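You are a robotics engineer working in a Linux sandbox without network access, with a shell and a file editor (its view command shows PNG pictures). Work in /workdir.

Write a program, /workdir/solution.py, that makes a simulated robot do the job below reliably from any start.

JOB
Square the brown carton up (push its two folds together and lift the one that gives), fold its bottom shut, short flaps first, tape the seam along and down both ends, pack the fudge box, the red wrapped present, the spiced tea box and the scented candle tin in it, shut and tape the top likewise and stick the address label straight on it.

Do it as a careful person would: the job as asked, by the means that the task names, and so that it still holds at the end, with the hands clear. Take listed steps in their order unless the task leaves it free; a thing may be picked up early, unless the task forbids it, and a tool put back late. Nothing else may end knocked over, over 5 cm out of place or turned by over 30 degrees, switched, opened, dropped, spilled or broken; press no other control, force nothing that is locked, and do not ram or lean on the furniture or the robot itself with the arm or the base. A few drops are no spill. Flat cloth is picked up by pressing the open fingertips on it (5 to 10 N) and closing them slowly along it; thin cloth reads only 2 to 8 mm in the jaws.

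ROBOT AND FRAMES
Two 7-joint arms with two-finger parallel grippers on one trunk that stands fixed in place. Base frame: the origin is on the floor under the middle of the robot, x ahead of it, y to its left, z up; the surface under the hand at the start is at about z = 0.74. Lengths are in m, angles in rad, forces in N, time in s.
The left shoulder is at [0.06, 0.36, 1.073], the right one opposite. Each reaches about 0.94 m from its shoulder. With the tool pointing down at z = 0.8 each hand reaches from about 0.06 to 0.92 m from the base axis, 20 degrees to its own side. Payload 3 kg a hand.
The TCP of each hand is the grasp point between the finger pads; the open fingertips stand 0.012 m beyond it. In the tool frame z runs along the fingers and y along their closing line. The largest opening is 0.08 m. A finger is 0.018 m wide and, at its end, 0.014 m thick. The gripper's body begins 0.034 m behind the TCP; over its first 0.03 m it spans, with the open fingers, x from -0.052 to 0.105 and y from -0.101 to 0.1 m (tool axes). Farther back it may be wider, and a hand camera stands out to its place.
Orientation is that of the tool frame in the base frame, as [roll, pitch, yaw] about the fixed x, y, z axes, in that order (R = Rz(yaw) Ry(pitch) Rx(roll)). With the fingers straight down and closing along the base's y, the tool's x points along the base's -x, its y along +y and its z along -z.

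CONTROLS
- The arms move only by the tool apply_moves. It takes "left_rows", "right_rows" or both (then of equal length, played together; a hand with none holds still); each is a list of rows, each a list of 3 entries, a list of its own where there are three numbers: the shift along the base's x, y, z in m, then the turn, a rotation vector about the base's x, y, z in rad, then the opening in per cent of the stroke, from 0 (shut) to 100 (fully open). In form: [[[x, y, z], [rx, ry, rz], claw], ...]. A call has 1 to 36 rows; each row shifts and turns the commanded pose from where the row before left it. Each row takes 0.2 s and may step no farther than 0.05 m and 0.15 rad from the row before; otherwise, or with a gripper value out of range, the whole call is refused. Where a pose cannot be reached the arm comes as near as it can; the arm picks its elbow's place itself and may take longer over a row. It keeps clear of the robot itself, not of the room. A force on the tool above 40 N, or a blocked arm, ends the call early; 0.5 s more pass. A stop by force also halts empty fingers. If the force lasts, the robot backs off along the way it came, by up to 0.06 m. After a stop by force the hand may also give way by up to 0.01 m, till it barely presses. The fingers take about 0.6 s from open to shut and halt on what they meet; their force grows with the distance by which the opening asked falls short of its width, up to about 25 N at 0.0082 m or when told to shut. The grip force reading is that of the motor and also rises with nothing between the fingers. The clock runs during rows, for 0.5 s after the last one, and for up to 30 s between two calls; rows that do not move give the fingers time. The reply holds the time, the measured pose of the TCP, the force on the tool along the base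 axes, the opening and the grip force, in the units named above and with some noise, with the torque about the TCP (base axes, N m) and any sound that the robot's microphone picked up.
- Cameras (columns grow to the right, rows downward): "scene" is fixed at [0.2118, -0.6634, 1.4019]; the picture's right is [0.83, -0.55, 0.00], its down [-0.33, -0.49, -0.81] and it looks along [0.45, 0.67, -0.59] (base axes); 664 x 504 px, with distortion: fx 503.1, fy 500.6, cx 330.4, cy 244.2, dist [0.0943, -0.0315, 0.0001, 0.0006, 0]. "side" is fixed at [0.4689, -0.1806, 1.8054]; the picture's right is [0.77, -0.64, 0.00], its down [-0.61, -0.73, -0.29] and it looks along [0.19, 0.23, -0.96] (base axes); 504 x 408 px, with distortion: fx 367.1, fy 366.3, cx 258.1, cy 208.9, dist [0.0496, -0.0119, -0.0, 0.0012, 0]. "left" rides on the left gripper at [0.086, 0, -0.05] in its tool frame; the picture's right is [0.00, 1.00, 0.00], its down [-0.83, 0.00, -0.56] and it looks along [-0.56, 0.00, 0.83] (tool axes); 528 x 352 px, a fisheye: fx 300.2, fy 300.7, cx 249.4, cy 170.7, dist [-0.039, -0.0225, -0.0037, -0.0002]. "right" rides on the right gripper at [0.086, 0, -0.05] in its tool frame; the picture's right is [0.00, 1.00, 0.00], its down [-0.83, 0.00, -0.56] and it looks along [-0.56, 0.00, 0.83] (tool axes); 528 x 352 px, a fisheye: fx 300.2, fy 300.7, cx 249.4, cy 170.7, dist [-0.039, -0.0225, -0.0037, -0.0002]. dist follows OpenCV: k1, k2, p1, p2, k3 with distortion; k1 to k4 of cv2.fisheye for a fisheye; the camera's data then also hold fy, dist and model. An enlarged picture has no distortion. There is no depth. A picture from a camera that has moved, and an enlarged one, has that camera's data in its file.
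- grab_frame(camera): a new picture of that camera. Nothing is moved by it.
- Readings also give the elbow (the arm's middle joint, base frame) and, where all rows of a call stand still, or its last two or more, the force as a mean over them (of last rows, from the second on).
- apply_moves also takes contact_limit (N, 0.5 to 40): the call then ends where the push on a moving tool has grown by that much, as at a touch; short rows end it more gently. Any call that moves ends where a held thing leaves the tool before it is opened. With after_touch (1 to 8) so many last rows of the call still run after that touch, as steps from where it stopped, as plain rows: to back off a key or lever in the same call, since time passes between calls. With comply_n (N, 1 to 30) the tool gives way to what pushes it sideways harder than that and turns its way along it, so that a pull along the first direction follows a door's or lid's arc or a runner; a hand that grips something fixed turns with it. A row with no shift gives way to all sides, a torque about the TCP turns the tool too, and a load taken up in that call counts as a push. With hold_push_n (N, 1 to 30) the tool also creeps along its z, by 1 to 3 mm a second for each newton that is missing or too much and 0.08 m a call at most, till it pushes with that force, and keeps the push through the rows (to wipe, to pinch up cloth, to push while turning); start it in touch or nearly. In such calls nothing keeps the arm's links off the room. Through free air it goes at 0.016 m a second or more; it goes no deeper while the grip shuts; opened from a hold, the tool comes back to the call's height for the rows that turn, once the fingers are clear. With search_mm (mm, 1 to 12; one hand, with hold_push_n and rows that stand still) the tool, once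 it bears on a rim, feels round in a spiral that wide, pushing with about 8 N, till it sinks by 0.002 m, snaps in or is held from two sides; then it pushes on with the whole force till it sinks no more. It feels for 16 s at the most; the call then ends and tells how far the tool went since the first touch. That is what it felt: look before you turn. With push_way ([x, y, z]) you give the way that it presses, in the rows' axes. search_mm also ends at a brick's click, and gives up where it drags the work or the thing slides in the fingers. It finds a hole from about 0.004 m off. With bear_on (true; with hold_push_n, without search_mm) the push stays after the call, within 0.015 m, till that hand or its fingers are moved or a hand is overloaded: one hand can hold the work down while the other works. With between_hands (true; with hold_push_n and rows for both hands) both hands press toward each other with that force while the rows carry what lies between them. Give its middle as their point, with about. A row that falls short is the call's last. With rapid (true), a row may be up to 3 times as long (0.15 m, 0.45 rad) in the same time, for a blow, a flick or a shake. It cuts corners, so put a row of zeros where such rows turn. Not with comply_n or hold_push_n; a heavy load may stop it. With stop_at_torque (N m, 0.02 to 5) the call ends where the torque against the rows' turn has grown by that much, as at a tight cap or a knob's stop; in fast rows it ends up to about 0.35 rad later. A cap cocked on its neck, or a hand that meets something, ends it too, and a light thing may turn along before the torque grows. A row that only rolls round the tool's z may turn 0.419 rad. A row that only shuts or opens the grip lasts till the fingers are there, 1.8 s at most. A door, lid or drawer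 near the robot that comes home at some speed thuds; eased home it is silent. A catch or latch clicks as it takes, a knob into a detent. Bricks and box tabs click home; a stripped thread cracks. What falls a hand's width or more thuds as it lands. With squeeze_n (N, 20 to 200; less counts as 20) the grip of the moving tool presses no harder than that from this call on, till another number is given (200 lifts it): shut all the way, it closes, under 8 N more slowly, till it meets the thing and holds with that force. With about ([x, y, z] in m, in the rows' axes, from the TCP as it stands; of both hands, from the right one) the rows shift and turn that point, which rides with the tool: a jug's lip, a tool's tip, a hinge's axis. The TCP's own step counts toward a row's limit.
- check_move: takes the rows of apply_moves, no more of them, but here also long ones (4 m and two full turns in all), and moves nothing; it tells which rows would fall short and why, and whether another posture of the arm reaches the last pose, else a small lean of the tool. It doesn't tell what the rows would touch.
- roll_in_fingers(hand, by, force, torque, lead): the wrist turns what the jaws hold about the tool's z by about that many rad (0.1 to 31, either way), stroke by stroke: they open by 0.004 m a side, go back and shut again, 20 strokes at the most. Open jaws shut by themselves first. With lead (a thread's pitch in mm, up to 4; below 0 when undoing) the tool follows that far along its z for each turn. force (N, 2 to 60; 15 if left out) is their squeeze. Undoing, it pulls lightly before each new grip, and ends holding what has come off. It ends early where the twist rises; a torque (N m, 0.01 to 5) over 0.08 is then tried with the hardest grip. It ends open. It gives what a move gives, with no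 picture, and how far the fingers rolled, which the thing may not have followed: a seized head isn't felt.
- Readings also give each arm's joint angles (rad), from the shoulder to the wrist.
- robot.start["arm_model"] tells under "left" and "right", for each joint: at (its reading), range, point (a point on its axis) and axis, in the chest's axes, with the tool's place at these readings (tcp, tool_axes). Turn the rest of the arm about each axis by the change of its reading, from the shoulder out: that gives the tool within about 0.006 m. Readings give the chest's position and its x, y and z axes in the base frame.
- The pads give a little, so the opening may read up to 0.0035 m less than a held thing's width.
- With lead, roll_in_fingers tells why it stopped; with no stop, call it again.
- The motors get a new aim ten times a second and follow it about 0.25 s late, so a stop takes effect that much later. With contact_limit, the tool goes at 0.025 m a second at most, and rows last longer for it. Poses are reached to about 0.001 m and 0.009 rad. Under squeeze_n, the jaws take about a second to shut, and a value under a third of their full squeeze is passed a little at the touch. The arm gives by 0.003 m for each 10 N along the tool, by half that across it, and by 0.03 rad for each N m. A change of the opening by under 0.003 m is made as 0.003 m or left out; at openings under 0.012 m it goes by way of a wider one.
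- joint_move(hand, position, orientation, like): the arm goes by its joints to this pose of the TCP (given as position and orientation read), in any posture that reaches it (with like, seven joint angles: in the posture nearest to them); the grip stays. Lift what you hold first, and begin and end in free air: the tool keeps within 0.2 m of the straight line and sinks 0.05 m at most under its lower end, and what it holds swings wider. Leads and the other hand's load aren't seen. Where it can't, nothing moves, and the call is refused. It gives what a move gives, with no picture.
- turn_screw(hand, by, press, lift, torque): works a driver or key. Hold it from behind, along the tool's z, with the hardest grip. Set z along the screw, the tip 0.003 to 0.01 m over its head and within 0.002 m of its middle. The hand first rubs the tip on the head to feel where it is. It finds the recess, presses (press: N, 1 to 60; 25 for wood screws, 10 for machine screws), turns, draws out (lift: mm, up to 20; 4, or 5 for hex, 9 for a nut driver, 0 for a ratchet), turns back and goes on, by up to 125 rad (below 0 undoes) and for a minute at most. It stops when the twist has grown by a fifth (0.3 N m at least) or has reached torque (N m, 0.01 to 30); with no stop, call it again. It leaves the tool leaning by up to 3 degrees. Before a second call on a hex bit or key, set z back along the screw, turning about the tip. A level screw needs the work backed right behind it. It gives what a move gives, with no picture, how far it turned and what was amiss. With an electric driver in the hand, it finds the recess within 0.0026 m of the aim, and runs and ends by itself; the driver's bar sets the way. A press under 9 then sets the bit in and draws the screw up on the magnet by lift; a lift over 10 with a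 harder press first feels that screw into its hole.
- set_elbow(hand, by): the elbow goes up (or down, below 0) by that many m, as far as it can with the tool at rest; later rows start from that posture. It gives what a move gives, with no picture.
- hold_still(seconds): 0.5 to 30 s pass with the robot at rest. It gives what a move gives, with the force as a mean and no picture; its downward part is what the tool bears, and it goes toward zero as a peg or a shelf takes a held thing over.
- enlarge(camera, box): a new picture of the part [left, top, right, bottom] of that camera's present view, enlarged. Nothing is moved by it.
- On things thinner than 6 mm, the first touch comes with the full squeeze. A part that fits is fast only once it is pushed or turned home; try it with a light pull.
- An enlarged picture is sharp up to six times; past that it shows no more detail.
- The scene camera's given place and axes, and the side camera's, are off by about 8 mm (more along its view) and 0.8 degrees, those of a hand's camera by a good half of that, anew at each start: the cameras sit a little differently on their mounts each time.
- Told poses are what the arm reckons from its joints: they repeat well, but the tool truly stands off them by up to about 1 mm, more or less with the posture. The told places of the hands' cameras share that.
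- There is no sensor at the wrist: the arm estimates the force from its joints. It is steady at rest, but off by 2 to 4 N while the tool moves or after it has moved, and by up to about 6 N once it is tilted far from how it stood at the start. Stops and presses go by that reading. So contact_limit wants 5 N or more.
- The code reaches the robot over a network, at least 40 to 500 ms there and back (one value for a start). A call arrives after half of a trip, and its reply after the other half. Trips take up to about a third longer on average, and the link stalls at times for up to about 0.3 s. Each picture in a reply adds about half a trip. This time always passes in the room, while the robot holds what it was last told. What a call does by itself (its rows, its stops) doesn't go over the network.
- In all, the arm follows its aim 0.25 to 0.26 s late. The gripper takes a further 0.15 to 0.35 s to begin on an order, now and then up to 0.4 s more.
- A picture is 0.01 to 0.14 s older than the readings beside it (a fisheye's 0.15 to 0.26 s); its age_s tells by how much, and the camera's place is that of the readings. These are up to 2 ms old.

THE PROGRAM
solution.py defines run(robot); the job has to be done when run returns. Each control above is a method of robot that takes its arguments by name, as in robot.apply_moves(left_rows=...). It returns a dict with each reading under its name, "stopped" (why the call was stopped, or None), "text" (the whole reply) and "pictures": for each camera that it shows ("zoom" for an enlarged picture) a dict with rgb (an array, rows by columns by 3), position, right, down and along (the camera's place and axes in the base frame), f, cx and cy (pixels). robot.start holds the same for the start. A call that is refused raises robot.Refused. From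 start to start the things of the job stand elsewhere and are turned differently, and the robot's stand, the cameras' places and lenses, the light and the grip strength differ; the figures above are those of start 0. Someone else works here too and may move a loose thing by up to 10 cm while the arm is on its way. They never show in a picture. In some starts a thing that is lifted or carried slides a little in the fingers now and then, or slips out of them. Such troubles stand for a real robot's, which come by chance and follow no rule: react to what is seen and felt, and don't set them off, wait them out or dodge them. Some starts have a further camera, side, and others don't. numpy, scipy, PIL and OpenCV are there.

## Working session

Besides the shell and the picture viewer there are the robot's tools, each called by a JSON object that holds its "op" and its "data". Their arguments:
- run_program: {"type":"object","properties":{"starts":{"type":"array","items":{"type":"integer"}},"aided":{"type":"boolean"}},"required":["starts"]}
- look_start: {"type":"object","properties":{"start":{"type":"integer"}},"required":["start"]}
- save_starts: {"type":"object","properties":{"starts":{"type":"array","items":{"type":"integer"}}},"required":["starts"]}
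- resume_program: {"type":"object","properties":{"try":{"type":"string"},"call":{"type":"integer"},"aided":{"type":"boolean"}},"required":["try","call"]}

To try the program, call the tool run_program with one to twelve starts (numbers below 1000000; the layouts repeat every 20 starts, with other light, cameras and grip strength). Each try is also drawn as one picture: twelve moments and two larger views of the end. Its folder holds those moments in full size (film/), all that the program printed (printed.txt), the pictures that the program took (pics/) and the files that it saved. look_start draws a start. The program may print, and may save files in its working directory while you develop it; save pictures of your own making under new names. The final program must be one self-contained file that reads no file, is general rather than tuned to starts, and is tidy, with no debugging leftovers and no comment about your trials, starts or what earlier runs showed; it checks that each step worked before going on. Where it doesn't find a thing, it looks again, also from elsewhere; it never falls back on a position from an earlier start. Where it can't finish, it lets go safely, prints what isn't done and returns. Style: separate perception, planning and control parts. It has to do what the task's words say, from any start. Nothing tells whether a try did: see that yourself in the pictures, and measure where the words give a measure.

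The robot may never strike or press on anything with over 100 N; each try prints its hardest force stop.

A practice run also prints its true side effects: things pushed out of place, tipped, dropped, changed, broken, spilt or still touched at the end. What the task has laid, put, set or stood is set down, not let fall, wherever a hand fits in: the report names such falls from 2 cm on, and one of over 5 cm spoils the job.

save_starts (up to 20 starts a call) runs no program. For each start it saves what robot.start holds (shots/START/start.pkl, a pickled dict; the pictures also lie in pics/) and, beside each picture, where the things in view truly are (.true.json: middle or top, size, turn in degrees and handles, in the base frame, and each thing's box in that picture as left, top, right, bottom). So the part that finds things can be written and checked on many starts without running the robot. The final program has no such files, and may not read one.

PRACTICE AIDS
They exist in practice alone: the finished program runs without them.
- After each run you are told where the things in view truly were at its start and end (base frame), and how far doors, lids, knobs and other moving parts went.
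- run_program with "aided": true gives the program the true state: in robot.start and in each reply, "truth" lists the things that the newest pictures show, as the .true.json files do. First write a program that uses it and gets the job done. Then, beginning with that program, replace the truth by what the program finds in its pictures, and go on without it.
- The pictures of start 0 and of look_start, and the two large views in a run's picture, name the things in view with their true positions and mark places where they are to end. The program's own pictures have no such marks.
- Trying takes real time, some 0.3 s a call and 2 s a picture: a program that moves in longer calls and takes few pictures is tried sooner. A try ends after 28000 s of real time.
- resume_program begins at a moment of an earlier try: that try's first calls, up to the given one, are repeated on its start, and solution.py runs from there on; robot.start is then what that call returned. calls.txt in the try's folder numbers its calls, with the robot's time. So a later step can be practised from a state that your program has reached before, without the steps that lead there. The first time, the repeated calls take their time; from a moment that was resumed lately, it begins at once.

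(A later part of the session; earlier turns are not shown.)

```bash
cd /workdir; ls; ls runs | tail -15; cat runs/110_start79/printed.txt; echo ------; cat runs/110_start80/printed.txt; wc -l src/*.py
```

```text
__pycache__
dev
old
pics
runs
shots
solution.py
src
src_v1
src_v2
src_v3
src_v4
src_v5
start0
tools
view
107_start73
108_start46
109_start46
110_start78
110_start79
110_start80
110_start81
110_start82
110_start83
110_start84
110_start85
110_start86
110_start87
110_start88
110_start89
Trouble: the spiced tea box was missed
Fault: the spiced tea box is not in the carton
Trouble: the spiced tea box does not stay in place
Fault: the spiced tea box is not in the carton
Trouble: the spiced tea box does not stay in place
Fault: the spiced tea box is not in the carton
Stopped: the spiced tea box is not in the carton.
Not done: pack the spiced tea box, pack the scented candle tin, shut and tape the top, stick the label on, put the tape gun back.
------
Trouble: stopped in row 11 (right hand): the held thing left the tool; the commanded pose is now the measured one
Fault: the flaps did not stay shut
Trouble: a pose was out of reach
Fault: the tape gun does not lie in its place
Trouble: a pose was out of reach
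Fault: the tape gun does not lie in its place
Trouble: a pose was out of reach
Fault: the tape gun does not lie in its place
Trouble: a pose was out of reach
Fault: the tape gun does not lie in its place
Trouble: a pose was out of reach
Fault: the tape gun does not lie in its place
Trouble: a pose was out of reach
Fault: the tape gun does not lie in its place
Trouble: a pose was out of reach
Fault: the tape gun does not lie in its place
Stopped: the tape gun does not lie in its place.
Not done: shut and tape the bottom, turn the carton over, open the top, pack the fudge box, pack the red wrapped present, pack the spiced tea box, pack the scented candle tin, shut and tape the top, stick the label on, put the tape gun back.
  163 src/10_base.py
  119 src/20_percept.py
  269 src/21_fit.py
  114 src/22_eyes.py
  324 src/30_plan.py
  196 src/40_control.py
  546 src/50_job.py
   15 src/60_run.py
   80 src/90_dev.py
 1826 total
```

```bash
cd /workdir; cat src/50_job.py
```

```text
# ============================================================================= job

GENTLE, LOOSE, FIRM = 20, 25, 200    # squeeze of the jaws in N
TRIES = 3


def is_off(place, goal, distance, turn):
    return np.linalg.norm((place.p - goal.p)[:2]) > distance or abs(wrap(place.yaw - goal.yaw)) > turn


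class Job:
    def __init__(self, robot):
        self.arms = Arms(robot)
        self.eyes = Eyes(self.arms)
        self.places = {}        # where each thing was last seen
        self.carton = None
        self.carton_goal = BOTTOM_PLACE
        self.gun_home = None

    def repeat(self, action, check, hands=HANDS, tries=TRIES):
        """Does `action` till `check`, which names a fault or gives None, finds nothing amiss."""
        for _ in range(tries):
            try:
                action()
            except Trouble as trouble:
                print('Trouble: %s' % trouble)
                self.withdraw(*hands)
            try:
                fault = check()
            except Trouble as trouble:
                fault = str(trouble)
            if not fault:
                return
            print('Fault: %s' % fault)
        raise Failure(fault)

    def withdraw(self, *hands):
        """Raises the hands clear of the work."""
        for hand in hands:
            self.arms.adopt_measured(hand)
            self.arms.move(**{hand: Pose(raised(hand, self.arms.aim[hand], 1.03))}, step=0.02, may_stop=True, may_miss=True)

    # --------------------------------------------------------------------- looking

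    def look(self, **poses):
        arms = self.arms
        arms.travel(**poses, wait=1, may_miss=True)
        if arms.jammed:
            for hand in arms.jammed:
                arms.go_by_joints(hand, park_pose(hand), EASY_JOINTS)
            arms.travel(**poses, wait=1, may_miss=True)
        return [self.eyes.view(hand) for hand in poses]

    def survey(self):
        views = self.eyes.calibrate([view for poses in table_looks() for view in self.look(**poses)])
        for thing in (FLAT, GUN, LABEL, *ITEMS):
            self.places[thing] = self.eyes.find(views[-2:] + views[6:8] + views[2:4], [thing])
        self.gun_home = self.places[GUN] or self.find(GUN)

    def find(self, thing, hands=HANDS):
        """Looks where the thing was last seen, from several sides if need be, and then all over the table."""
        near, place = self.places.get(thing), None
        for poses in thing_looks(thing, near) if near else ():
            place = place or self.eyes.find(self.look(**poses), [near.lie], near)
        self.places[thing] = place or self.search(thing, hands)
        return self.places[thing]

    def search(self, thing, hands):
        """Finds a thing that may be anywhere and lie on any of its sides."""
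        for looks in (table_looks()[1::2], table_looks()[::2]):
            views = [view for poses in looks for view in self.look(**{hand: poses[hand] for hand in hands})]
            for lies in lies_of(thing):
                near = self.eyes.find(views, lies, least=0.5)
                closer = [view for poses in thing_looks(thing, near) for view in self.look(**poses)] if near else []
                place = near and self.eyes.find(closer, lies, near, reach=0.04, least=0.62, tinted=0.8 if thing == GUN else 0.55)
                if place:
                    return place
        raise Trouble('the %s was not found' % getattr(thing, 'name', thing))

    def hover_over(self, thing, hand, hover, height):
        """Brings the hand to the thing and gives its place as seen from there, in case it was moved."""
        for _ in range(TRIES):
            place = self.find(thing, [hand])
            self.arms.travel(**{hand: hover(place)}, height=height, wait=1)
            place = self.eyes.find([self.eyes.view(hand)], [place.lie], place, reach=0.008, swing=6, least=0.55)
            if place:
                self.places[thing] = None
                return place
        raise Trouble('the %s does not stay in place' % getattr(thing, 'name', thing))

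    def find_carton(self):
        for poses in carton_looks(self.carton.p):
            views = self.look(**poses)
            self.arms.unwind(*HANDS)
            carton = self.eyes.carton(views, self.carton)
            if carton:
                self.carton = carton
                return views
        raise Trouble('the standing carton was not found')

    def find_held_carton(self):
        views = []
        for pose in held_looks(self.carton):
            views += self.look(right=pose)
            carton = self.eyes.carton(views, self.carton)
            if carton and carton.is_shut():
                self.carton = carton
                return
        raise Trouble('the long flaps are not down')

    # ------------------------------------------------------------------ setting up

    def drag_flat(self):
        arms, flat = self.arms, self.find(FLAT)
        arms.travel(**drag_poses(flat, 0.02), height=0.9)
        arms.move(**drag_poses(flat, 0.006), step=0.008)
        arms.move(**drag_poses(flat), step=0.002, wait=1)
        way = [Place(flat.p + t * (FLAT_PLACE.p - flat.p), flat.yaw + t * (FLAT_PLACE.yaw - flat.yaw))
               for t in np.linspace(0.2, 1, 5)]
        arms.move_both([drag_poses(place) for place in way], step=0.012, turn=0.06)
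        self.places[FLAT] = Place(FLAT_PLACE.p, FLAT_PLACE.yaw, FLAT)

    def flat_fault(self):
        if is_off(self.find(FLAT), FLAT_PLACE, 0.018, 4):
            return 'the flat carton is not where it can be opened'

    def open_carton(self):
        """Pushes the folds together, lifts the one that gives, stands the carton up and bends it square."""
        self.repeat(self.drag_flat, self.flat_fault)
        arms, flat = self.arms, self.places[FLAT]
        path, middle = upending(flat)
        self.carton = Carton((*middle[:2], RIM_ON_FLAPS), flat.yaw + 62, 8)
        ready = fold_poses(flat, 0, 0, -0.006, *SQUARING[0][3:])
        arms.travel(**{hand: shifted(pose, 0.02 * Z) for hand, pose in ready.items()}, height=0.9)
        arms.move(**{hand: shifted(pose, 0.004 * Z) for hand, pose in ready.items()}, step=0.008)
        arms.move(**ready, step=0.001)
        try:
            arms.move(**fold_poses(flat, *SQUARING[0]), step=0.006, turn=0.06)
            if arms.clamping(flat.v) < 10:
                raise Trouble('the fingers missed the folds')
            for stages in (SQUARING[1:3], SQUARING[3:5], SQUARING[5:]):
                arms.move_both([fold_poses(flat, *stage) for stage in stages], step=0.006, turn=0.06)
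            if arms.clamping(flat.v) > 15:
                raise Trouble('the fold did not give')
            arms.move_both(path, step=0.01, turn=0.06)
            arms.part(flat.v, -OVERBEND, step=0.005)
            arms.robot.hold_still(seconds=14)
            arms.part(flat.v, OVERBEND, step=0.008)
        finally:
            arms.part(flat.v, 0.018, step=0.008, may_stop=True)
        arms.shift(0.24 * Z)

    def opening_fault(self):
        self.find_carton()

    def carry_carton(self):
        """Takes the carton by a flap to where it is taped."""
        arms, carton = self.arms, self.carton
        goal = Carton((*BOTTOM_PLACE.p[:2], carton.p[2]), BOTTOM_PLACE.yaw - SQUARING_TURN)
        take, put = flap_pinch(carton), flap_pinch(goal)._replace(grip=None)
        arms.travel(left=shifted(take, 0.04 * Z), right=park_pose('right'))
        arms.move(left=take, step=0.015)
        try:
            arms.grip('left', 0, squeeze_n=GENTLE)
            arms.move(left=[shifted(take._replace(grip=None), 0.02 * Z), shifted(put, 0.02 * Z), put], step=0.015, turn=0.08)
        finally:
            arms.grip('left', 45)
        self.carton = goal

    def carrying_fault(self):
        self.find_carton()
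        if is_off(self.carton, Place(BOTTOM_PLACE.p, BOTTOM_PLACE.yaw - SQUARING_TURN), 0.012, 4):
            return 'the carton is not where it can be taped'

    def set_up(self):
        self.repeat(self.open_carton, self.opening_fault)
        self.repeat(self.carry_carton, self.carrying_fault)

    # ----------------------------------------------------------------------- flaps

    def spread_flaps(self, flaps):
        """`flaps` gives each hand one of two opposite flaps, so that their pushes cancel."""
        arms, carton = self.arms, self.carton.squared(0.5)
        push = dict(outside=False, lean=18, splay=6 if 'far' in flaps.values() else 0)
        inside = {hand: flap_touch(carton, flap, 0, gap=0.008, **push) for hand, flap in flaps.items()}
        arms.travel(**{hand: shifted(pose, 0.04 * Z) for hand, pose in inside.items()})
        arms.move(**{hand: [inside[hand]] + flap_sweep(carton, flap, 0, -130, **push)
                     + flap_sweep(carton, flap, -118, -50, gap=0.003, **push) for hand, flap in flaps.items()})
        self.carton.flaps.update(dict.fromkeys(flaps.values(), SPREAD))

    def flap_fault(self, flaps, angle):
        self.find_carton()
        for flap in flaps:
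            if abs(self.carton.flaps[flap] - angle) > 22:
                return 'the %s flap stands at %.0f degrees instead of %.0f' % (flap, self.carton.flaps[flap], angle)

    def spread(self, **flaps):
        self.repeat(lambda: self.spread_flaps(flaps), lambda: self.flap_fault(flaps.values(), SPREAD))

    def fold_short_flaps(self):
        arms, carton = self.arms, self.carton.squared()
        flaps = {'left': 'near', 'right': 'far'}
        start = min(carton.flaps['near'], carton.flaps['far'])
        start -= 12 * (start < -20)
        behind = {hand: short_flap_push(carton, flap, start, gap=0.012) for hand, flap in flaps.items()}
        arms.travel(**{hand: shifted(pose, 0.05 * Z) for hand, pose in behind.items()})
        arms.move(**{hand: [behind[hand]] + [short_flap_push(carton, flap, a) for a in angles_between(start, 70)]
                     + [crease_press(carton, flap, 125)] for hand, flap in flaps.items()}, step=0.015, wait=1)
        arms.move(**{hand: short_flap_push(carton, flap, 40) for hand, flap in flaps.items()}, step=0.02)
        self.carton.flaps.update(near=CREASED, far=CREASED)

    def fold_long_flaps(self):
        """Ends with the left hand holding both flaps down."""
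        arms, carton = self.arms, self.carton.squared()
        left_start, right_start = (min(carton.flaps[flap] - 25, 40) for flap in ('left', 'right'))
        push = dict(outside=True, lean=35, along=0.075, grip=0)
        behind = flap_touch(carton, 'right', right_start, gap=0.015, **push)
        if carton.flaps['right'] < 20:
            hold = short_flap_hold(carton)
            arms.travel(left=shifted(hold, 0.09 * Z), right=shifted(behind, 0.08 * Z))
            arms.move(left=hold, right=behind, step=0.012)
            arms.move(right=flap_sweep(carton, 'right', right_start, 50, **push))
            arms.move(left=shifted(hold, 0.10 * Z + 0.015 * carton.v), step=0.02)
        else:
            arms.travel(left=park_pose('left'), right=behind)
        behind = left_flap_push(carton, left_start, gap=0.015)
        arms.travel(left=shifted(behind, 0.10 * Z), height=0.9)
        arms.move(left=behind, right=flap_sweep(carton, 'right', 60, 82, **push), step=0.02)
        arms.move(right=flap_touch(carton, 'right', SHUT, **push), step=0.003)
        arms.bear_down('right', 18)
        arms.move(left=[left_flap_push(carton, a) for a in angles_between(left_start, 88)] + [seam_hold(carton, 0.026, 0, 0)])
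        arms.grip('left', 40)
        arms.move(left=[seam_hold(carton, 0.016, 0, 60), seam_hold(carton, 0.006, 0, 90)], step=0.005, wait=1)
        arms.move(left=seam_hold(carton, 0.006, -0.003, 90), step=0.005)
        arms.shift(0.06 * Z - 0.03 * carton.v, ['right'])
        arms.bear_down('left', 16)
        self.carton = Carton(carton.p, carton.yaw, 0, dict.fromkeys(FLAPS, SHUT))

    # ------------------------------------------------------------------------ tape

    def drag_gun(self, gun):
        arms, path = self.arms, gun_drag(gun, self.gun_home)
        arms.travel(right=shifted(path[0], 0.03 * Z), height=self.carton.p[2] + 0.1)
        arms.move(right=path[0], step=0.008)
        arms.bear_down('right', 14)
        sunk = arms.aim['right'].p - path[0].p
        arms.move(right=[shifted(pose, sunk) for pose in path[1:]], step=0.012, turn=0.08, hold_push_n=14, push_way=[0, 0, -1])
        self.withdraw('right')

    def tip_gun_over(self, gun):
        arms = self.arms
        grasp, over_home, tipping = gun_tipping(gun, self.gun_home)
        arms.travel(right=shifted(grasp, 0.05 * Z)._replace(grip=100), height=self.carton.p[2] + 0.1)
        arms.move(right=grasp, step=0.01)
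        arms.grip('right', 0, squeeze_n=LOOSE)
        try:
            arms.travel(right=over_home, height=over_home.p[2])
            arms.move(right=tipping, step=0.008)
        finally:
            arms.grip('right', 100)
        arms.shift(-0.06 * tipping[-1].R[:, 2], ['right'], step=0.008)

    def flip_gun(self, gun):
        arms = self.arms
        raising, turning, laying = gun_flip(gun, self.gun_home)
        arms.travel(right=shifted(raising[0], 0.04 * Z)._replace(grip=60), height=0.9)
        arms.move(right=raising[0], step=0.01)
        arms.grip('right', 0, squeeze_n=LOOSE)
        try:
            arms.move(right=raising[1:], step=0.015)
            arms.move(right=turning, step=0.02)
            arms.move(right=laying, step=0.01)
        finally:
            arms.grip('right', 60)

    def holds_gun(self):
        return self.arms.holds('right', HANDLE_WIDTH)

    def lay_gun_down(self, height, hover):
        """Carries the gun home at `height` and lowers it slowly from `hover` above its place."""
        arms, grasp = self.arms, gun_grasp(self.gun_home)._replace(grip=None)
        arms.travel(right=shifted(grasp, hover * Z), height=height)
        arms.move(right=shifted(grasp, 0.001 * Z), step=0.005, may_stop=True)
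        arms.grip('right', 60)
        self.places[GUN] = self.gun_home

    def rescue_gun(self):
        """Takes a gun that is still held clear of the carton and lays it down, with room for it to have slid in the jaws."""
        if self.holds_gun():
            lifted = shifted(self.arms.aim['right'], 0.04 * Z)
            aside = min(0, -0.27 - self.carton.local(lifted.p)[1]) * self.carton.v
            self.arms.move(right=[lifted, shifted(lifted, aside)], step=0.03, may_stop=True, may_miss=True)
            self.lay_gun_down(0.93, 0.1)

    def bring_gun_home(self):
        """One step towards the gun lying in its place with the roll up."""
        if self.holds_gun():
            return self.rescue_gun()
        gun, home = self.places[GUN] or self.find(GUN, ['right']), self.gun_home
        self.places[GUN] = None
        if gun.lie in EDGED_GUNS:
            self.tip_gun_over(gun)
            self.places[GUN] = home
        elif gun.lie == GUN or is_off(gun, home, 0.035, 18):
            self.drag_gun(gun)
            self.places[GUN] = Place(home.p, home.yaw, gun.lie)
        else:
            self.flip_gun(gun)
            self.places[GUN] = home

    def gun_fault(self):
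        gun = None if self.holds_gun() else self.find(GUN, ['right'])
        if not gun or gun.lie != GUN or is_off(gun, self.gun_home, 0.035, 18):
            return 'the tape gun does not lie in its place'

    def tidy_gun(self):
        if self.holds_gun() or self.gun_fault():
            self.repeat(self.bring_gun_home, self.gun_fault, ['right'], tries=7)
            self.find_carton()

    def fetch_gun(self):
        arms = self.arms
        gun = self.hover_over(GUN, 'right', lambda place: shifted(gun_grasp(place), 0.08 * Z), 0.9)
        arms.move(right=[shifted(gun_grasp(gun), 0.04 * Z), gun_grasp(gun)], step=0.01)
        arms.grip('right', 0, squeeze_n=FIRM)
        if not self.holds_gun():
            arms.grip('right', 60)
            raise Trouble('the tape gun was missed')
        arms.shift(0.11 * Z, ['right'], step=0.02)
        arms.travel(right=gun_upright(self.carton), height=0)
        arms.move(right=gun_pose(self.carton, 0.158, -0.03, 86), step=0.025)
        arms.move(right=gun_pose(self.carton, *TAPE_READY), step=0.01)
        if not self.eyes.gun_is_seated(self.eyes.view('right')):
            raise Trouble('the tape gun has slid in the jaws')
        arms.true_up('right')

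    def hold_top(self, along, across, lean, force):
        arms = self.arms
        arms.move(left=[shifted(arms.aim['left'], 0.025 * Z), top_hold(self.carton, along, across, lean, 0.03)])
        arms.true_up('left')
        arms.move(left=top_hold(self.carton, along, across, lean, 0.004), step=0.012)
        arms.bear_down('left', force, rows=10)

    def draw_tape(self):
        """Up the far end, along the seam and down the near end, where the tape is cut."""
        arms, carton = self.arms, self.carton
        arms.move(right=gun_path(carton, TAPE_START, 0.003), wait=2)
        for wind in (12, 16, 20):
            if 'rip' not in arms.heard:
                arms.move(right=gun_pose(carton, *TAPE_START[-1][:3], wind), turn=0.03, wait=2)
        if 'rip' not in arms.heard:
            arms.move(right=gun_pose(carton, *TAPE_READY), step=0.005, turn=0.06)
            raise Trouble('the tape did not take on the wall')
        arms.move(right=gun_path(carton, TAPE_UP, 0.005), wait=2)
        self.hold_top(0, 0.058, 40, 16)
        arms.move(right=gun_path(carton, TAPE_ALONG, 0.008), wait=2)
        self.hold_top(0.065, 0.005, 26, 20)
        over, down, cut, leave = tape_finish(arms.squeeze('right'))
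        for marks, step in ((over, 0.004), (down, 0.004), (cut, 0.005)):
            arms.move(right=gun_path(carton, marks, step), wait=2)
        arms.lift_elbow('right')
        arms.move(right=gun_path(carton, leave, 0.008) + gun_aside(carton), step=0.035)

    def tape_shut(self):
        self.tidy_gun()
        if min(self.carton.flaps.values()) > 0 and is_off(self.carton, self.carton_goal, 0.008, 2.5):
            self.slide_carton()
        self.fold_long_flaps()
        self.find_held_carton()
        if is_off(self.carton, self.carton_goal, 0.028, 5):
            raise Trouble('the carton has slid out of reach')
        try:
            self.fetch_gun()
            self.draw_tape()
            self.lay_gun_down(0.88, 0.025)
        finally:
            self.rescue_gun()

    def tape_fault(self):
        views = self.look(**tape_looks(self.carton)) + self.find_carton()
        if not self.carton.is_shut():
            return 'the flaps did not stay shut'
        bare = self.eyes.bare_parts(views, self.carton)
        if bare:
            return 'there is no tape on the ' + ' and the '.join(bare)

    def shut_and_tape(self):
        self.repeat(self.fold_short_flaps, lambda: self.flap_fault(('near', 'far'), CREASED))
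        self.repeat(self.tape_shut, self.tape_fault, tries=5)

    def close_bottom(self):
        self.spread(left='left', right='right')
        self.shut_and_tape()

    # ----------------------------------------------------------- moving the carton

    def clamp_carton(self):
        """Takes the carton between the hands and gives the height at which they hold it."""
        arms, carton = self.arms, self.carton
        height = max(carton.p[2] - 0.09, TABLE + 0.075)
        arms.travel(**clamp_poses(carton, height + 0.13, gap=0.04))
        arms.move(**clamp_poses(carton, height, gap=0.015))
        arms.move(**clamp_poses(carton, height), step=0.005, wait=2)
        if arms.clamping(carton.v) < 5:
            arms.part(carton.v, 0.03, step=0.008)
            raise Trouble('the hands missed the carton')
        return height

    def release_carton(self, height, pitch=12, roll=0):
        arms, carton = self.arms, self.carton
        arms.move(**clamp_poses(carton, height, pitch, roll), step=0.004)
        arms.move(**clamp_poses(carton, height, pitch, roll, 0.015), step=0.008)
        arms.move(**clamp_poses(carton, height + 0.15, pitch, roll, 0.04))

    def slide_carton(self):
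        height, old = self.clamp_carton(), self.carton
        self.carton = Carton((*self.carton_goal.p[:2], old.p[2]), self.carton_goal.yaw, old.shear, old.flaps)
        self.arms.move_both([clamp_poses(carton, height + 0.006) for carton in (old, self.carton)], step=0.008, turn=0.05)
        self.release_carton(height)
        self.find_carton()

    def roll_carton(self):
        arms, air = self.arms, 0.94
        height = self.clamp_carton()
        landing = TABLE + self.carton.p[2] - height + 0.0055
        arms.move_both([clamp_poses(self.carton, height + 0.02), clamp_poses(self.carton, air, 0)], step=0.02, turn=0.08)
        self.carton = Carton((*TOP_PLACE.p[:2], RIM_ON_BOTTOM), TOP_PLACE.yaw)
        arms.move_both([clamp_poses(self.carton, air, 0, roll) for roll in (0, 60, 120, 180)])
        arms.move(**clamp_poses(self.carton, landing + 0.02, 14, 180), step=0.02, turn=0.08)
        self.release_carton(landing, 14, 180)

    def rolling_fault(self):
        self.find_carton()
        if self.carton.is_shut():
            return 'the carton has not been turned over'

    def turn_over(self):
        self.tidy_gun()
        self.repeat(self.roll_carton, self.rolling_fault)
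        self.carton_goal = TOP_PLACE

    # --------------------------------------------------------------------- packing

    def open_top(self):
        self.spread(left='left', right='right')
        self.spread(left='near', right='far')

    def set_down(self, item, release):
        arms = self.arms
        arms.travel(left=shifted(release, 0.13 * Z), height=max(release.p[2] + 0.13, 0.92))
        arms.move(left=shifted(release, 0.07 * Z), step=0.02)
        arms.move(left=release, step=0.005, contact_limit=9, may_stop=True)
        if not arms.holds('left', item.width) or arms.measured('left').p[2] > release.p[2] + 0.045:
            raise Trouble('the %s could not be set down' % item.name)
        arms.grip('left', 100 * (item.width + 0.008) / STROKE)
        arms.shift(0.13 * Z, ['left'], step=0.02)

    def carry_in(self, item):
        arms = self.arms
        arms.travel(right=park_pose('right'))
        place = self.hover_over(item, 'left', lambda place: shifted(item_grasp(place), 0.07 * Z), 0.9)
        item, grasp = place.lie, item_grasp(place)
        arms.move(left=[shifted(grasp, 0.03 * Z), grasp], step=0.012)
        arms.grip('left', 0, squeeze_n=GENTLE)
        if not arms.holds('left', item.width):
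            arms.grip('left', grasp.grip)
            raise Trouble('the %s was missed' % item.name)
        try:
            arms.shift(0.04 * Z, ['left'], step=0.015)
            self.set_down(item, item_release(item, self.carton))
        finally:
            if arms.holds('left', item.width):
                self.set_down(item, grasp._replace(grip=None))

    def packing_fault(self, *items):
        views = self.find_carton()
        for item in items:
            if not self.eyes.is_inside(views, item, self.carton):
                return 'the %s is not in the carton' % item.name

    def pack(self, item):
        self.repeat(lambda: self.carry_in(item), lambda: self.packing_fault(item), ['left'])

    # ----------------------------------------------------------------------- label

    def peel_label(self):
        arms, end = self.arms, -LABEL_SIZE[0] / 2
        label = self.hover_over(LABEL, 'left', lambda place: label_hand(place, end - 0.03, 0.02, 35, 40), 0.95)
        arms.move(left=[label_hand(label, end - 0.02, 0, 35), label_hand(label, end + LABEL_BITE, 0, 35)], step=0.01)
        arms.grip('left', 0, squeeze_n=FIRM)
        arms.move(left=[label_hand(label, end + 0.004, 0.015, 35), label_hand(label, end - 0.02, 0.05, 35)], step=0.006)

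    def lay_label(self):
        """The left hand lays the label's free end down, the right one pins it and the left one smooths it."""
        arms, place = self.arms, label_place(self.carton)
        arms.travel(right=park_pose('right'))
        self.peel_label()
        arms.travel(left=label_hand(place, -0.025, 0.11, 35), height=0.96, wait=1)
        arms.move(left=[label_hand(place, *mark) for mark in
                        ((-0.021, 0.08, 35), (-0.029, 0.06, 35), (-0.042, 0.035, 40), (-0.044, 0.022, 42))], step=0.005)
        arms.travel(right=shifted(label_press(place, 0.04, 0.06, 22, 0), 0.03 * place.u), height=1.0)
        arms.move(right=[label_press(place, 0.04, 0.01, 22, 0), label_press(place, 0.04, -0.0035, 22, 0)], step=0.008)
        arms.grip('left', 12)
        arms.move(left=[label_hand(place, -0.058, 0.020, 42), label_hand(place, -0.07, 0.022, 42)], step=0.003)
        arms.move(left=[label_hand(place, -0.10, 0.05, 42), shifted(label_hand(place, -0.10, 0.08, 42), 0.15 * place.v)])
        arms.shift(0.03 * Z, ['right'])
        arms.travel(left=park_pose('left'), right=park_pose('right'), height=0.95)
        path = []
        for along in np.linspace(0.046, -0.046, 5):
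            path += [label_press(place, along, lift, 0, 45) for lift in (0.008, -0.003, -0.003, 0.008)]
        arms.travel(left=path[0], height=0.95)
        arms.move(left=path, step=0.008)

    def label_fault(self):
        views = self.find_carton()
        goal = label_place(self.carton)
        label = self.eyes.find(views, [LABEL], goal, reach=0.08, swing=45, level=goal.p[2])
        if not label:
            return 'the label is not on the carton'
        if abs(label.yaw - goal.yaw) > 8:
            return 'the label is crooked'

    def stick_label(self):
        self.repeat(self.lay_label, self.label_fault)

    # --------------------------------------------------------------- the whole job

    def let_go(self):
        """Lowers what a hand still holds onto what is under it and takes the hands clear of the work."""
        arms = self.arms
        for hand in HANDS:
            if arms.aim[hand].grip == 0 and arms.opening(hand) > 0.004:
                arms.adopt_measured(hand)
                arms.shift((TABLE + TIP - arms.aim[hand].p[2]) * Z, [hand], step=0.005, contact_limit=9, may_stop=True, may_miss=True)
                arms.grip(hand, 100, may_stop=True)
        self.withdraw(*HANDS)
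        arms.travel(**{hand: park_pose(hand)._replace(grip=100) for hand in HANDS}, may_stop=True, may_miss=True)

    def steps(self):
        return [('look the table over', self.survey), ('square the carton up', self.set_up),
                ('shut and tape the bottom', self.close_bottom), ('turn the carton over', self.turn_over),
                ('open the top', self.open_top),
                *(('pack the ' + item.name, lambda item=item: self.pack(item)) for item in ITEMS),
                ('shut and tape the top', self.shut_and_tape), ('stick the label on', self.stick_label),
                ('put the tape gun back', self.tidy_gun)]
```

```bash
cd /workdir; cat src/10_base.py src/22_eyes.py src/40_control.py src/60_run.py
```

```text
"""Sets up a flat carton, tapes its bottom, packs it, tapes its top and labels it.

Parts: geometry and dimensions, perception (pictures to poses), planning (poses to
hand paths), control (paths to robot calls) and the job, which checks every step.
Lengths are in metres and angles in degrees unless they are named otherwise.
"""
import re
from collections import namedtuple

import cv2
import numpy as np
from scipy import ndimage
from scipy.optimize import least_squares
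from scipy.spatial.transform import Rotation

# ======================================================================== geometry

X, Y, Z = np.eye(3)
HANDS = ('left', 'right')
SIDE = {'left': 1, 'right': -1}

Pose = namedtuple('Pose', 'p R grip', defaults=(None, None, None))


def unit(v):
    v = np.asarray(v, float)
    return v / np.linalg.norm(v)


def sin(deg):
    return np.sin(np.radians(deg))


def cos(deg):
    return np.cos(np.radians(deg))


def heading(deg):
    return np.array([cos(deg), sin(deg), 0.0])


def wrap(angle, period=360, about=0):
    return (angle - about + period / 2) % period - period / 2 + about


def rot(axis, deg):
    return Rotation.from_rotvec(unit(axis) * np.radians(deg)).as_matrix()


def rotvec(R):
    return Rotation.from_matrix(R).as_rotvec()


def tool_axes(fingers, camera_side):
    """The tool frame with its z along `fingers` and its x towards `camera_side`."""
    z = unit(fingers)
    x = unit(camera_side - np.dot(camera_side, z) * z)
    return np.column_stack([x, np.cross(z, x), z])


def shifted(pose, by):
    return pose._replace(p=pose.p + by)


DOWN = tool_axes(-Z, -X)

# ====================================================================== dimensions

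TABLE = 0.74
TABLE_MIDDLE, TABLE_REACH = np.array([0.71, 0, TABLE]), (0.28, 0.6)
SHOULDER = {hand: np.array([0.06, 0.36 * SIDE[hand], 1.073]) for hand in HANDS}
ARM_REACH, HAND_LENGTH = 0.785, 0.207      # from the shoulder to the wrist at most, and on to the TCP
TIP = 0.012                                # fingertips beyond the TCP
STROKE = 0.08
CAMERA_AT = np.array([0.086, 0, -0.05])    # hand camera in the tool frame

HALF_LONG, HALF_SHORT = 0.1118, 0.0768     # carton middle to the middle of its walls
WALL, FLAP, BOARD = 0.101, 0.075, 0.0035
SHORT_DROP = 0.004                         # the short flaps hinge lower than the long ones
RIM_ON_FLAPS = TABLE + FLAP + WALL + 0.0005
RIM_ON_BOTTOM = TABLE + WALL + 0.0015

UPRIGHT, SPREAD, CREASED, SHUT = 0, -63, 63, 90    # the angles at which flaps rest
FLAPS = ('near', 'far', 'left', 'right')
FLAT_SIZE = (0.251, 0.372)

FLAT, GUN, LABEL = 'flat carton', 'tape gun', 'address label'
UPTURNED_GUN = 'upturned tape gun'
# The gun can also stand on the rim of its roll, with its hub to the left (side 1) or to the right.
Edged = namedtuple('Edged', 'side pitch level')
EDGED_GUNS = [Edged(1, 22.5, 0.789), Edged(-1, 8, 0.781)]

GUN_HEIGHT = 0.769                         # mid-plane of the lying tape gun
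GUN_GRIP = np.array([-0.041, -0.017, 0])   # in the gun's frame
GUN_ROLLER = np.array([0.141, -0.050, 0])
GUN_HUB = np.array([0.0367, 0.010, 0.024])
HANDLE_WIDTH = 0.022
TAPE_WIDTH = 0.048

LABEL_SIZE = (0.114, 0.076)
LABEL_HEIGHT = 0.815
MAT_TOP = TABLE + 0.006

Item = namedtuple('Item', 'name length width height round')
FUDGE = Item('fudge box', 0.075, 0.044, 0.030, False)
PRESENT = Item('red wrapped present', 0.070, 0.046, 0.034, False)
TEA = Item('spiced tea box', 0.066, 0.046, 0.038, False)
CANDLE = Item('scented candle tin', 0.052, 0.052, 0.037, True)
ITEMS = (FUDGE, PRESENT, TEA, CANDLE)


def lies_of(thing):
    """The ways in which a thing can lie, in groups with the likeliest first."""
    if thing == GUN:
        return [[GUN, UPTURNED_GUN], EDGED_GUNS]
    if isinstance(thing, Item) and not thing.round:
        _, length, width, height, _ = thing
        return [[thing, thing._replace(width=height, height=width), thing._replace(length=width, width=height, height=length)]]
    return [[thing]]


class Place:
    """A point with a level heading: u points along the heading and v to its left.

    `lie` tells how the thing at that place lies."""

    def __init__(self, p, yaw, lie=None):
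        self.p, self.yaw, self.lie = np.asarray(p, float), float(yaw), lie
        self.u, self.v = heading(yaw), heading(yaw + 90)

    def at(self, along=0.0, across=0.0, up=0.0):
        return self.p + along * self.u + across * self.v + up * Z

    def local(self, point):
        d = np.asarray(point) - self.p
        return np.stack([d @ self.u, d @ self.v, d @ Z], -1)


class Carton(Place):
    """A standing carton: p is the middle of its upper rim and u runs along the seam.

    The upper flaps are 'near', 'far' (short) and 'left', 'right' (long). A flap's angle
    is 0 upright, 90 shut and below 0 when it is spread outwards."""

    def __init__(self, p, yaw, shear=0.0, flaps=None):
        super().__init__(p, yaw)
        self.shear, self.flaps = shear, dict(flaps or dict.fromkeys(FLAPS, UPRIGHT))

    def hinge(self, flap):
        """The middle of a flap's hinge and the level direction into the carton."""
        side, ahead = HALF_SHORT * heading(self.yaw + 90 + self.shear), heading(self.yaw + self.shear)
        return {'left': (self.p + side, -self.v),
                'right': (self.p - side, self.v),
                'near': (self.at(-HALF_LONG, 0, -SHORT_DROP), ahead),
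                'far': (self.at(HALF_LONG, 0, -SHORT_DROP), -ahead)}[flap]

    def is_shut(self):
        return min(self.flaps.values()) > 80

    def squared(self, share=1.0):
        """The same carton with that share of its shear taken out."""
        return Carton(self.p, self.yaw + 0.3 * share * self.shear, (1 - share) * self.shear, self.flaps)



ITEM_COLOURS = {FUDGE.name: is_cream, PRESENT.name: is_red, TEA.name: is_green, CANDLE.name: is_blue}
# How a thing is searched for: its model, the height of its frame, how unsure that is and its range of yaw.
Target = namedtuple('Target', 'model level depth swing')


def target_of(thing):
    if thing == FLAT:
        return Target(Model(lambda: sheet_shape(*FLAT_SIZE), is_card), TABLE + 2 * BOARD, 0.002, 90)
    if thing == GUN:
        return Target(Model(gun_shape, is_red), GUN_HEIGHT, 0.001, 180)
    if thing == UPTURNED_GUN:
        return Target(Model(upturned_gun_shape, is_red), GUN_HEIGHT - 0.002, 0.002, 180)
    if thing in EDGED_GUNS:
        return Target(Model(lambda: edged_gun_shape(thing), is_red_then_orange), thing.level, 0.003, 180)
    if thing == LABEL:
        return Target(Model(label_shape, is_white), LABEL_HEIGHT, 0.002, 75)
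    shape = tin_shape(thing.width) if thing.round else box_shape(thing.length, thing.width, thing.height)
    return Target(Model(lambda: shape, ITEM_COLOURS[thing.name]), MAT_TOP - 0.002 + thing.height, 0.002,
                  0 if thing.round else 90)


class Eyes:
    """Takes pictures with the hand cameras and turns them into places."""

    def __init__(self, arms):
        self.arms = arms
        self.mounts, self.whites = dict.fromkeys(HANDS, np.zeros(6)), dict.fromkeys(HANDS, np.zeros(3))

    def view(self, hand, picture=None):
        return View(hand, picture or self.arms.picture(hand), self.mounts[hand], self.whites[hand])

    def calibrate(self, views):
        """Learns each camera's mount and white from these views and returns them corrected."""
        self.mounts = find_mounts(views)
        for hand in HANDS:
            self.whites[hand] = table_white([self.view(hand, view.picture) for view in views if view.hand == hand])
        return [self.view(view.hand, view.picture) for view in views]

    @staticmethod
    def find(views, lies, near=None, reach=0.14, swing=180, level=None, **demands):
        """The place of a thing that lies in one of these ways, or None; without `near` the whole table is searched."""
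        middle, yaw, reach = (near.p, near.yaw * (swing < 90), reach) if near else (TABLE_MIDDLE, 0, TABLE_REACH)
        sightings = {}
        for lie in lies:
            target = target_of(lie)
            sighting = locate(views, target.model, (*middle[:2], level or target.level, yaw),
                              (0.01, 0.01, target.depth, min(5, target.swing)), reach, min(swing, target.swing))
            if convincing(sighting, **demands):
                sightings[lie] = sighting
        if not sightings:
            return None
        lie = max(sightings, key=lambda lie: merit(sightings[lie]))
        x, y, z, yaw = sightings[lie].pose
        if isinstance(lie, Item):
            return Place((x, y, np.clip(z, TABLE + lie.height, MAT_TOP + lie.height)), yaw, lie)
        return Place((x, y, TABLE if lie == FLAT else level or target_of(lie).level), yaw, lie)

    @staticmethod
    def carton(views, near):
        """The standing carton or None; `near` is how it is expected to be."""
        height = near.p[2] - TABLE
        flapped = Model(lambda *joints: carton_shape(height, *joints), is_card)
        taped = Model(lambda *joints: taped_shape(height, *joints), is_card)
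        guess = (*near.p, near.yaw, near.shear, *(near.flaps[name] for name in FLAPS))
        spread = (0.01, 0.01, 0.002, 5, 5, *[3 if near.is_shut() else 10] * 4)
        for reach, swing in ((0.03, 15), (0.13, 90)):
            best = locate(views, flapped, guess, spread, reach, swing)
            best = rescan(views, flapped, best, spread, (7, 8, 5, 6), range(-90, 91, 4))
            if near.is_shut():
                box = locate(views, taped, (*guess[:5], 0), (*spread[:5], 0.004), reach, swing)
                best = max(best, box._replace(pose=np.array([*box.pose[:5], *[SHUT] * 4])), key=merit)
            if convincing(best):
                return Carton((*best.pose[:2], near.p[2]), *best.pose[3:5], zip(FLAPS, best.pose[5:]))
        return None

    @staticmethod
    def bare_parts(views, carton):
        """Where the tape, which is more orange than the card beside it, is missing."""
        def taped_share(line, views):
            taped = np.zeros(len(line), bool)
            for view in views:
                pixels = view.project(np.array(line) + np.outer([0, -0.048, 0.048], carton.v)[:, None])
                orange = view.sample(view.colour, pixels)[..., :2].sum(-1)
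                taped |= view.shows(pixels).all(0) & (orange[0] - orange[1:].mean(0) > 0.14)
            return taped.mean()

        parts = {'seam': taped_share([carton.at(along, 0, BOARD / 2) for along in np.linspace(-0.1, 0.1, 15)], views)}
        for name, end in (('near end', -1), ('far end', 1)):
            line = [carton.at(end * (HALF_LONG + BOARD / 2), 0, -down) for down in np.linspace(0.01, 0.034, 5)]
            parts[name] = taped_share(line, [view for view in views if end * carton.local(view.p)[0] > HALF_LONG + 0.05])
        return [name for name, share in parts.items() if share < 0.75]

    @staticmethod
    def gun_is_seated(view):
        """The end of the gun's handle, red or in deep shade, covers the lens unless the gun has slid out along the jaws."""
        red, yellow, light = view.colour[10:110, 200:310].T
        return np.mean(is_red(red, yellow, light) | (light < -1.5)) > 0.5

    @staticmethod
    def is_inside(views, item, carton):
        """Whether a patch of the item's colour shows within the carton's walls."""
        step = 0.004
        along, across = np.meshgrid(np.arange(-0.104, 0.105, step), np.arange(-0.068, 0.069, step))
        points = carton.p * [1, 1, 0] + np.outer(along, carton.u) + np.outer(across, carton.v) + (TABLE + 0.04) * Z
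        shape = placed(carton_shape(carton.p[2] - TABLE, carton.shear, *(carton.flaps[name] for name in FLAPS)),
                       np.array([*carton.p, carton.yaw]))
        for view in views:
            pixels = view.project(points)
            coloured = ITEM_COLOURS[item.name](*view.sample(view.colour, pixels).T)
            if np.sum(coloured & view.shows(pixels) & ~hidden(view, shape, points)) * step ** 2 > 0.0006:
                return True
        return False
# ========================================================================= control

MOST_ROWS = 36      # in one call
MOST_MISSES = 8     # poses of one path that the arm may fall short of
EASY_JOINTS = [0, 0, 0, 2.3, 0, 0.9, -0.8]


class Trouble(Exception):
    """An attempt did not work."""


class Failure(Exception):
    """A step did not work in any of its attempts."""


def swing_and_twist(hand, R):
    """Splits a hand's orientation into its lean and its turn, within the wrist's range."""
    axis = np.cross(-Z, R[:, 2])
    lean = np.arctan2(np.linalg.norm(axis), -R[2, 2])
    swing = axis * lean / max(np.linalg.norm(axis), 1e-9)
    x = Rotation.from_rotvec(-swing).apply(R[:, 0])
    return swing, wrap(np.degrees(np.arctan2(-x[1], -x[0])), about=-45 * SIDE[hand])


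def in_steps(starts, paths, step, turn):
    """The hands' paths as whole poses that are reached together and lie at most `step` and `turn` apart."""
    ways = {hand: [starts[hand]] for hand in paths}
    for i in range(max(map(len, paths.values()))):
        legs = {}
        for hand, path in paths.items():
            at = ways[hand][-1]
            goal = Pose(*(old if new is None else new for old, new in zip(at, path[min(i, len(path) - 1)])))
            legs[hand] = at, goal.p - at.p, rotvec(goal.R @ at.R.T), goal.grip
        n = max(1, *(int(np.ceil(max(np.linalg.norm(shift) / step, np.linalg.norm(spin) / turn) - 1e-6))
                     for _, shift, spin, _ in legs.values()))
        for hand, (at, shift, spin, grip) in legs.items():
            ways[hand] += [Pose(at.p + t * shift, Rotation.from_rotvec(t * spin).as_matrix() @ at.R, grip)
                           for t in np.arange(1, n + 1) / n]
    return {hand: way[1:] for hand, way in ways.items()}


def as_rows(poses):
    return [[np.round(b.p - a.p, 7).tolist(), np.round(rotvec(b.R @ a.R.T), 7).tolist(), float(b.grip)]
            for a, b in zip(poses, poses[1:])]


def raised(hand, pose, height):
    """The hand's place lifted to `height`, and drawn in towards the shoulder where the arm would be stretched."""
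    if pose.p[2] >= height:
        return pose.p
    point = pose.p * [1, 1, 0] + height * Z
    wrist = point - HAND_LENGTH * pose.R[:, 2] - SHOULDER[hand]
    out, room = wrist * [1, 1, 0], np.sqrt(ARM_REACH ** 2 - wrist[2] ** 2)
    return point - max(0, 1 - room / np.linalg.norm(out)) * out


class Arms:
    """Plays paths of absolute hand poses and keeps the newest readings."""

    def __init__(self, robot):
        self.robot = robot
        self.reading = dict(robot.start)
        self.aim = {hand: self.measured(hand)._replace(grip=min(100, 100 * self.opening(hand) / STROKE))
                    for hand in HANDS}
        self.heard = ''
        self.jammed = []    # hands whose last move ended at a joint's limit

    def measured(self, hand):
        R = Rotation.from_euler('xyz', self.reading[hand + '_orientation']).as_matrix()
        return Pose(np.array(self.reading[hand + '_position'], float), R)

    def opening(self, hand):
        return self.reading[hand + '_opening']

    def squeeze(self, hand):
        return self.reading[hand + '_grip_force']

    def force(self, hand):
        return np.array(self.reading[hand + '_force'], float)

    def clamping(self, axis):
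        return (self.force('left') - self.force('right')) @ axis / 2

    def holds(self, hand, width):
        return abs(self.opening(hand) - width) < 0.006 and self.aim[hand].grip == 0

    def adopt_measured(self, *hands):
        for hand in hands:
            self.aim[hand] = self.measured(hand)._replace(grip=self.aim[hand].grip)

    def play(self, paths, options):
        """One call. Gives how many poses were played, why it was stopped and by how much a pose was missed."""
        reply = self.robot.apply_moves(**{hand + '_rows': as_rows([self.aim[hand]] + path[:MOST_ROWS])
                                          for hand, path in paths.items()}, **options)
        self.reading.update(reply)
        self.heard += ''.join(line for line in reply['text'].splitlines() if 'heard' in line)
        self.jammed = re.findall(r'(left|right) hand out of reach.*at its end', reply['text'])
        short = re.search(r'out of reach\D*(\d+)', reply['text'])
        done, missed = max(1, int(short.group(1))) if short else MOST_ROWS, None
        self.aim.update({hand: path[:done][-1] for hand, path in paths.items()})
        if reply['stopped'] or short:
            missed = max(np.linalg.norm(self.measured(hand).p - self.aim[hand].p) for hand in paths)
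            self.adopt_measured(*paths)
        return done, reply['stopped'], missed

    def move(self, left=None, right=None, step=0.04, turn=0.13, wait=0, may_stop=False, may_miss=False, **options):
        """Takes a pose or a list of poses for each hand; parts of a pose that are None stay as they are.

        Raises Trouble if the path is stopped (unless `may_stop`) or out of reach (unless `may_miss`)."""
        paths = {hand: ([path] if isinstance(path, Pose) else list(path)) + [Pose()] * wait
                 for hand, path in zip(HANDS, (left, right)) if path is not None}
        self.heard, misses = '', 0
        while any(paths.values()):
            paths = in_steps(self.aim, paths, step, turn)
            done, stopped, missed = self.play(paths, options)
            if stopped and may_stop:
                return
            if stopped:
                raise Trouble(stopped)
            misses += missed is not None
            if may_miss and misses > MOST_MISSES:
                return
            if not may_miss and (misses > MOST_MISSES or (missed or 0) > 0.012):
                raise Trouble('a pose was out of reach')
            paths = {hand: path[done:] for hand, path in paths.items()}

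    def move_both(self, path, **options):
        """Plays a list of {hand: pose}."""
        return self.move(**{hand: [poses[hand] for poses in path] for hand in HANDS}, **options)

    def shift(self, by, hands=HANDS, **options):
        return self.move(**{hand: shifted(self.aim[hand], by) for hand in hands}, **options)

    def part(self, axis, by, **options):
        """Moves each hand outwards along `axis`, which points to the left."""
        return self.move(**{hand: shifted(self.aim[hand], by * SIDE[hand] * axis) for hand in HANDS}, **options)

    def grip(self, hand, opening, **options):
        self.move(**{hand: Pose(grip=opening)}, wait=2, **options)

    def bear_down(self, hand, force, rows=8):
        """Presses down with `force`, which lasts till that hand is moved."""
        self.move(**{hand: Pose()}, wait=rows, hold_push_n=force, bear_on=True, push_way=[0, 0, -1])
        self.adopt_measured(hand)

    def travel(self, left=None, right=None, height=TRAVEL_HEIGHT, wait=0, **options):
        """Through free air: up to `height`, across with the wrist turning its feasible way, and down."""
        goals = {hand: goal for hand, goal in zip(HANDS, (left, right)) if goal is not None}
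        paths = {}
        for hand, goal in goals.items():
            start = self.aim[hand]
            a, b = (raised(hand, pose, height) for pose in (start, goal))
            (swing_a, twist_a), (swing_b, twist_b) = (swing_and_twist(hand, pose.R) for pose in (start, goal))
            paths[hand] = [Pose(a)]
            for t in (0.25, 0.5, 0.75, 1):
                lean = Rotation.from_rotvec(swing_a + t * (swing_b - swing_a)).as_matrix()
                paths[hand].append(Pose(a + t * (b - a), lean @ rot(Z, twist_a + t * (twist_b - twist_a)) @ DOWN,
                                        goal.grip))
            paths[hand] += [Pose(goal.p + min(above, b[2] - goal.p[2]) * Z) for above in (0.036, 0.018) if goal.p[2] < 0.88]
            paths[hand].append(goal)
        self.move(**paths, step=0.048, turn=0.145, wait=wait, **options)
        self.true_up(*goals)

    def true_up(self, *hands):
        """In free air: takes out what presses and stops have left between the aim and the real pose."""
        goals = {}
        for hand in hands:
            aim, real = self.aim[hand], self.measured(hand)
            if np.linalg.norm(aim.p - real.p) > 0.0018 or np.linalg.norm(rotvec(aim.R @ real.R.T)) > 0.016:
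                goals[hand] = aim
                self.adopt_measured(hand)
        if goals:
            self.move(**goals)

    def go_by_joints(self, hand, pose, like):
        """In free air: takes up a pose in the posture nearest to the joint angles `like`, if the arm can."""
        try:
            self.reading.update(self.robot.joint_move(hand=hand, position=pose.p.tolist(), like=like,
                                                      orientation=Rotation.from_matrix(pose.R).as_euler('xyz').tolist()))
            self.aim[hand] = pose._replace(grip=self.aim[hand].grip)
        except self.robot.Refused:
            pass

    def unwind(self, *hands):
        """Undoes the twist that builds up between an arm's first and third joint."""
        for hand in hands:
            joints = list(self.reading[hand + '_joint angles'])
            if abs(joints[2]) > 0.7:
                self.go_by_joints(hand, self.aim[hand], [wrap(joints[0] + joints[2], 2 * np.pi), 0.0, 0.0] + joints[3:])

    def lift_elbow(self, hand):
        self.reading.update(self.robot.set_elbow(hand=hand, by=0.15))

    def picture(self, hand):
        return self.robot.grab_frame(camera=hand)['pictures'][hand]



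def run(robot):
    job = Job(robot)
    steps = job.steps()
    try:
        while steps:
            steps[0][1]()
            steps.pop(0)
        print('The carton is packed, taped and labelled.')
    except (Trouble, Failure, robot.Refused) as problem:
        print('Stopped: %s.' % problem)
        print('Not done: %s.' % ', '.join(name for name, _ in steps))
    finally:
        job.let_go()
```

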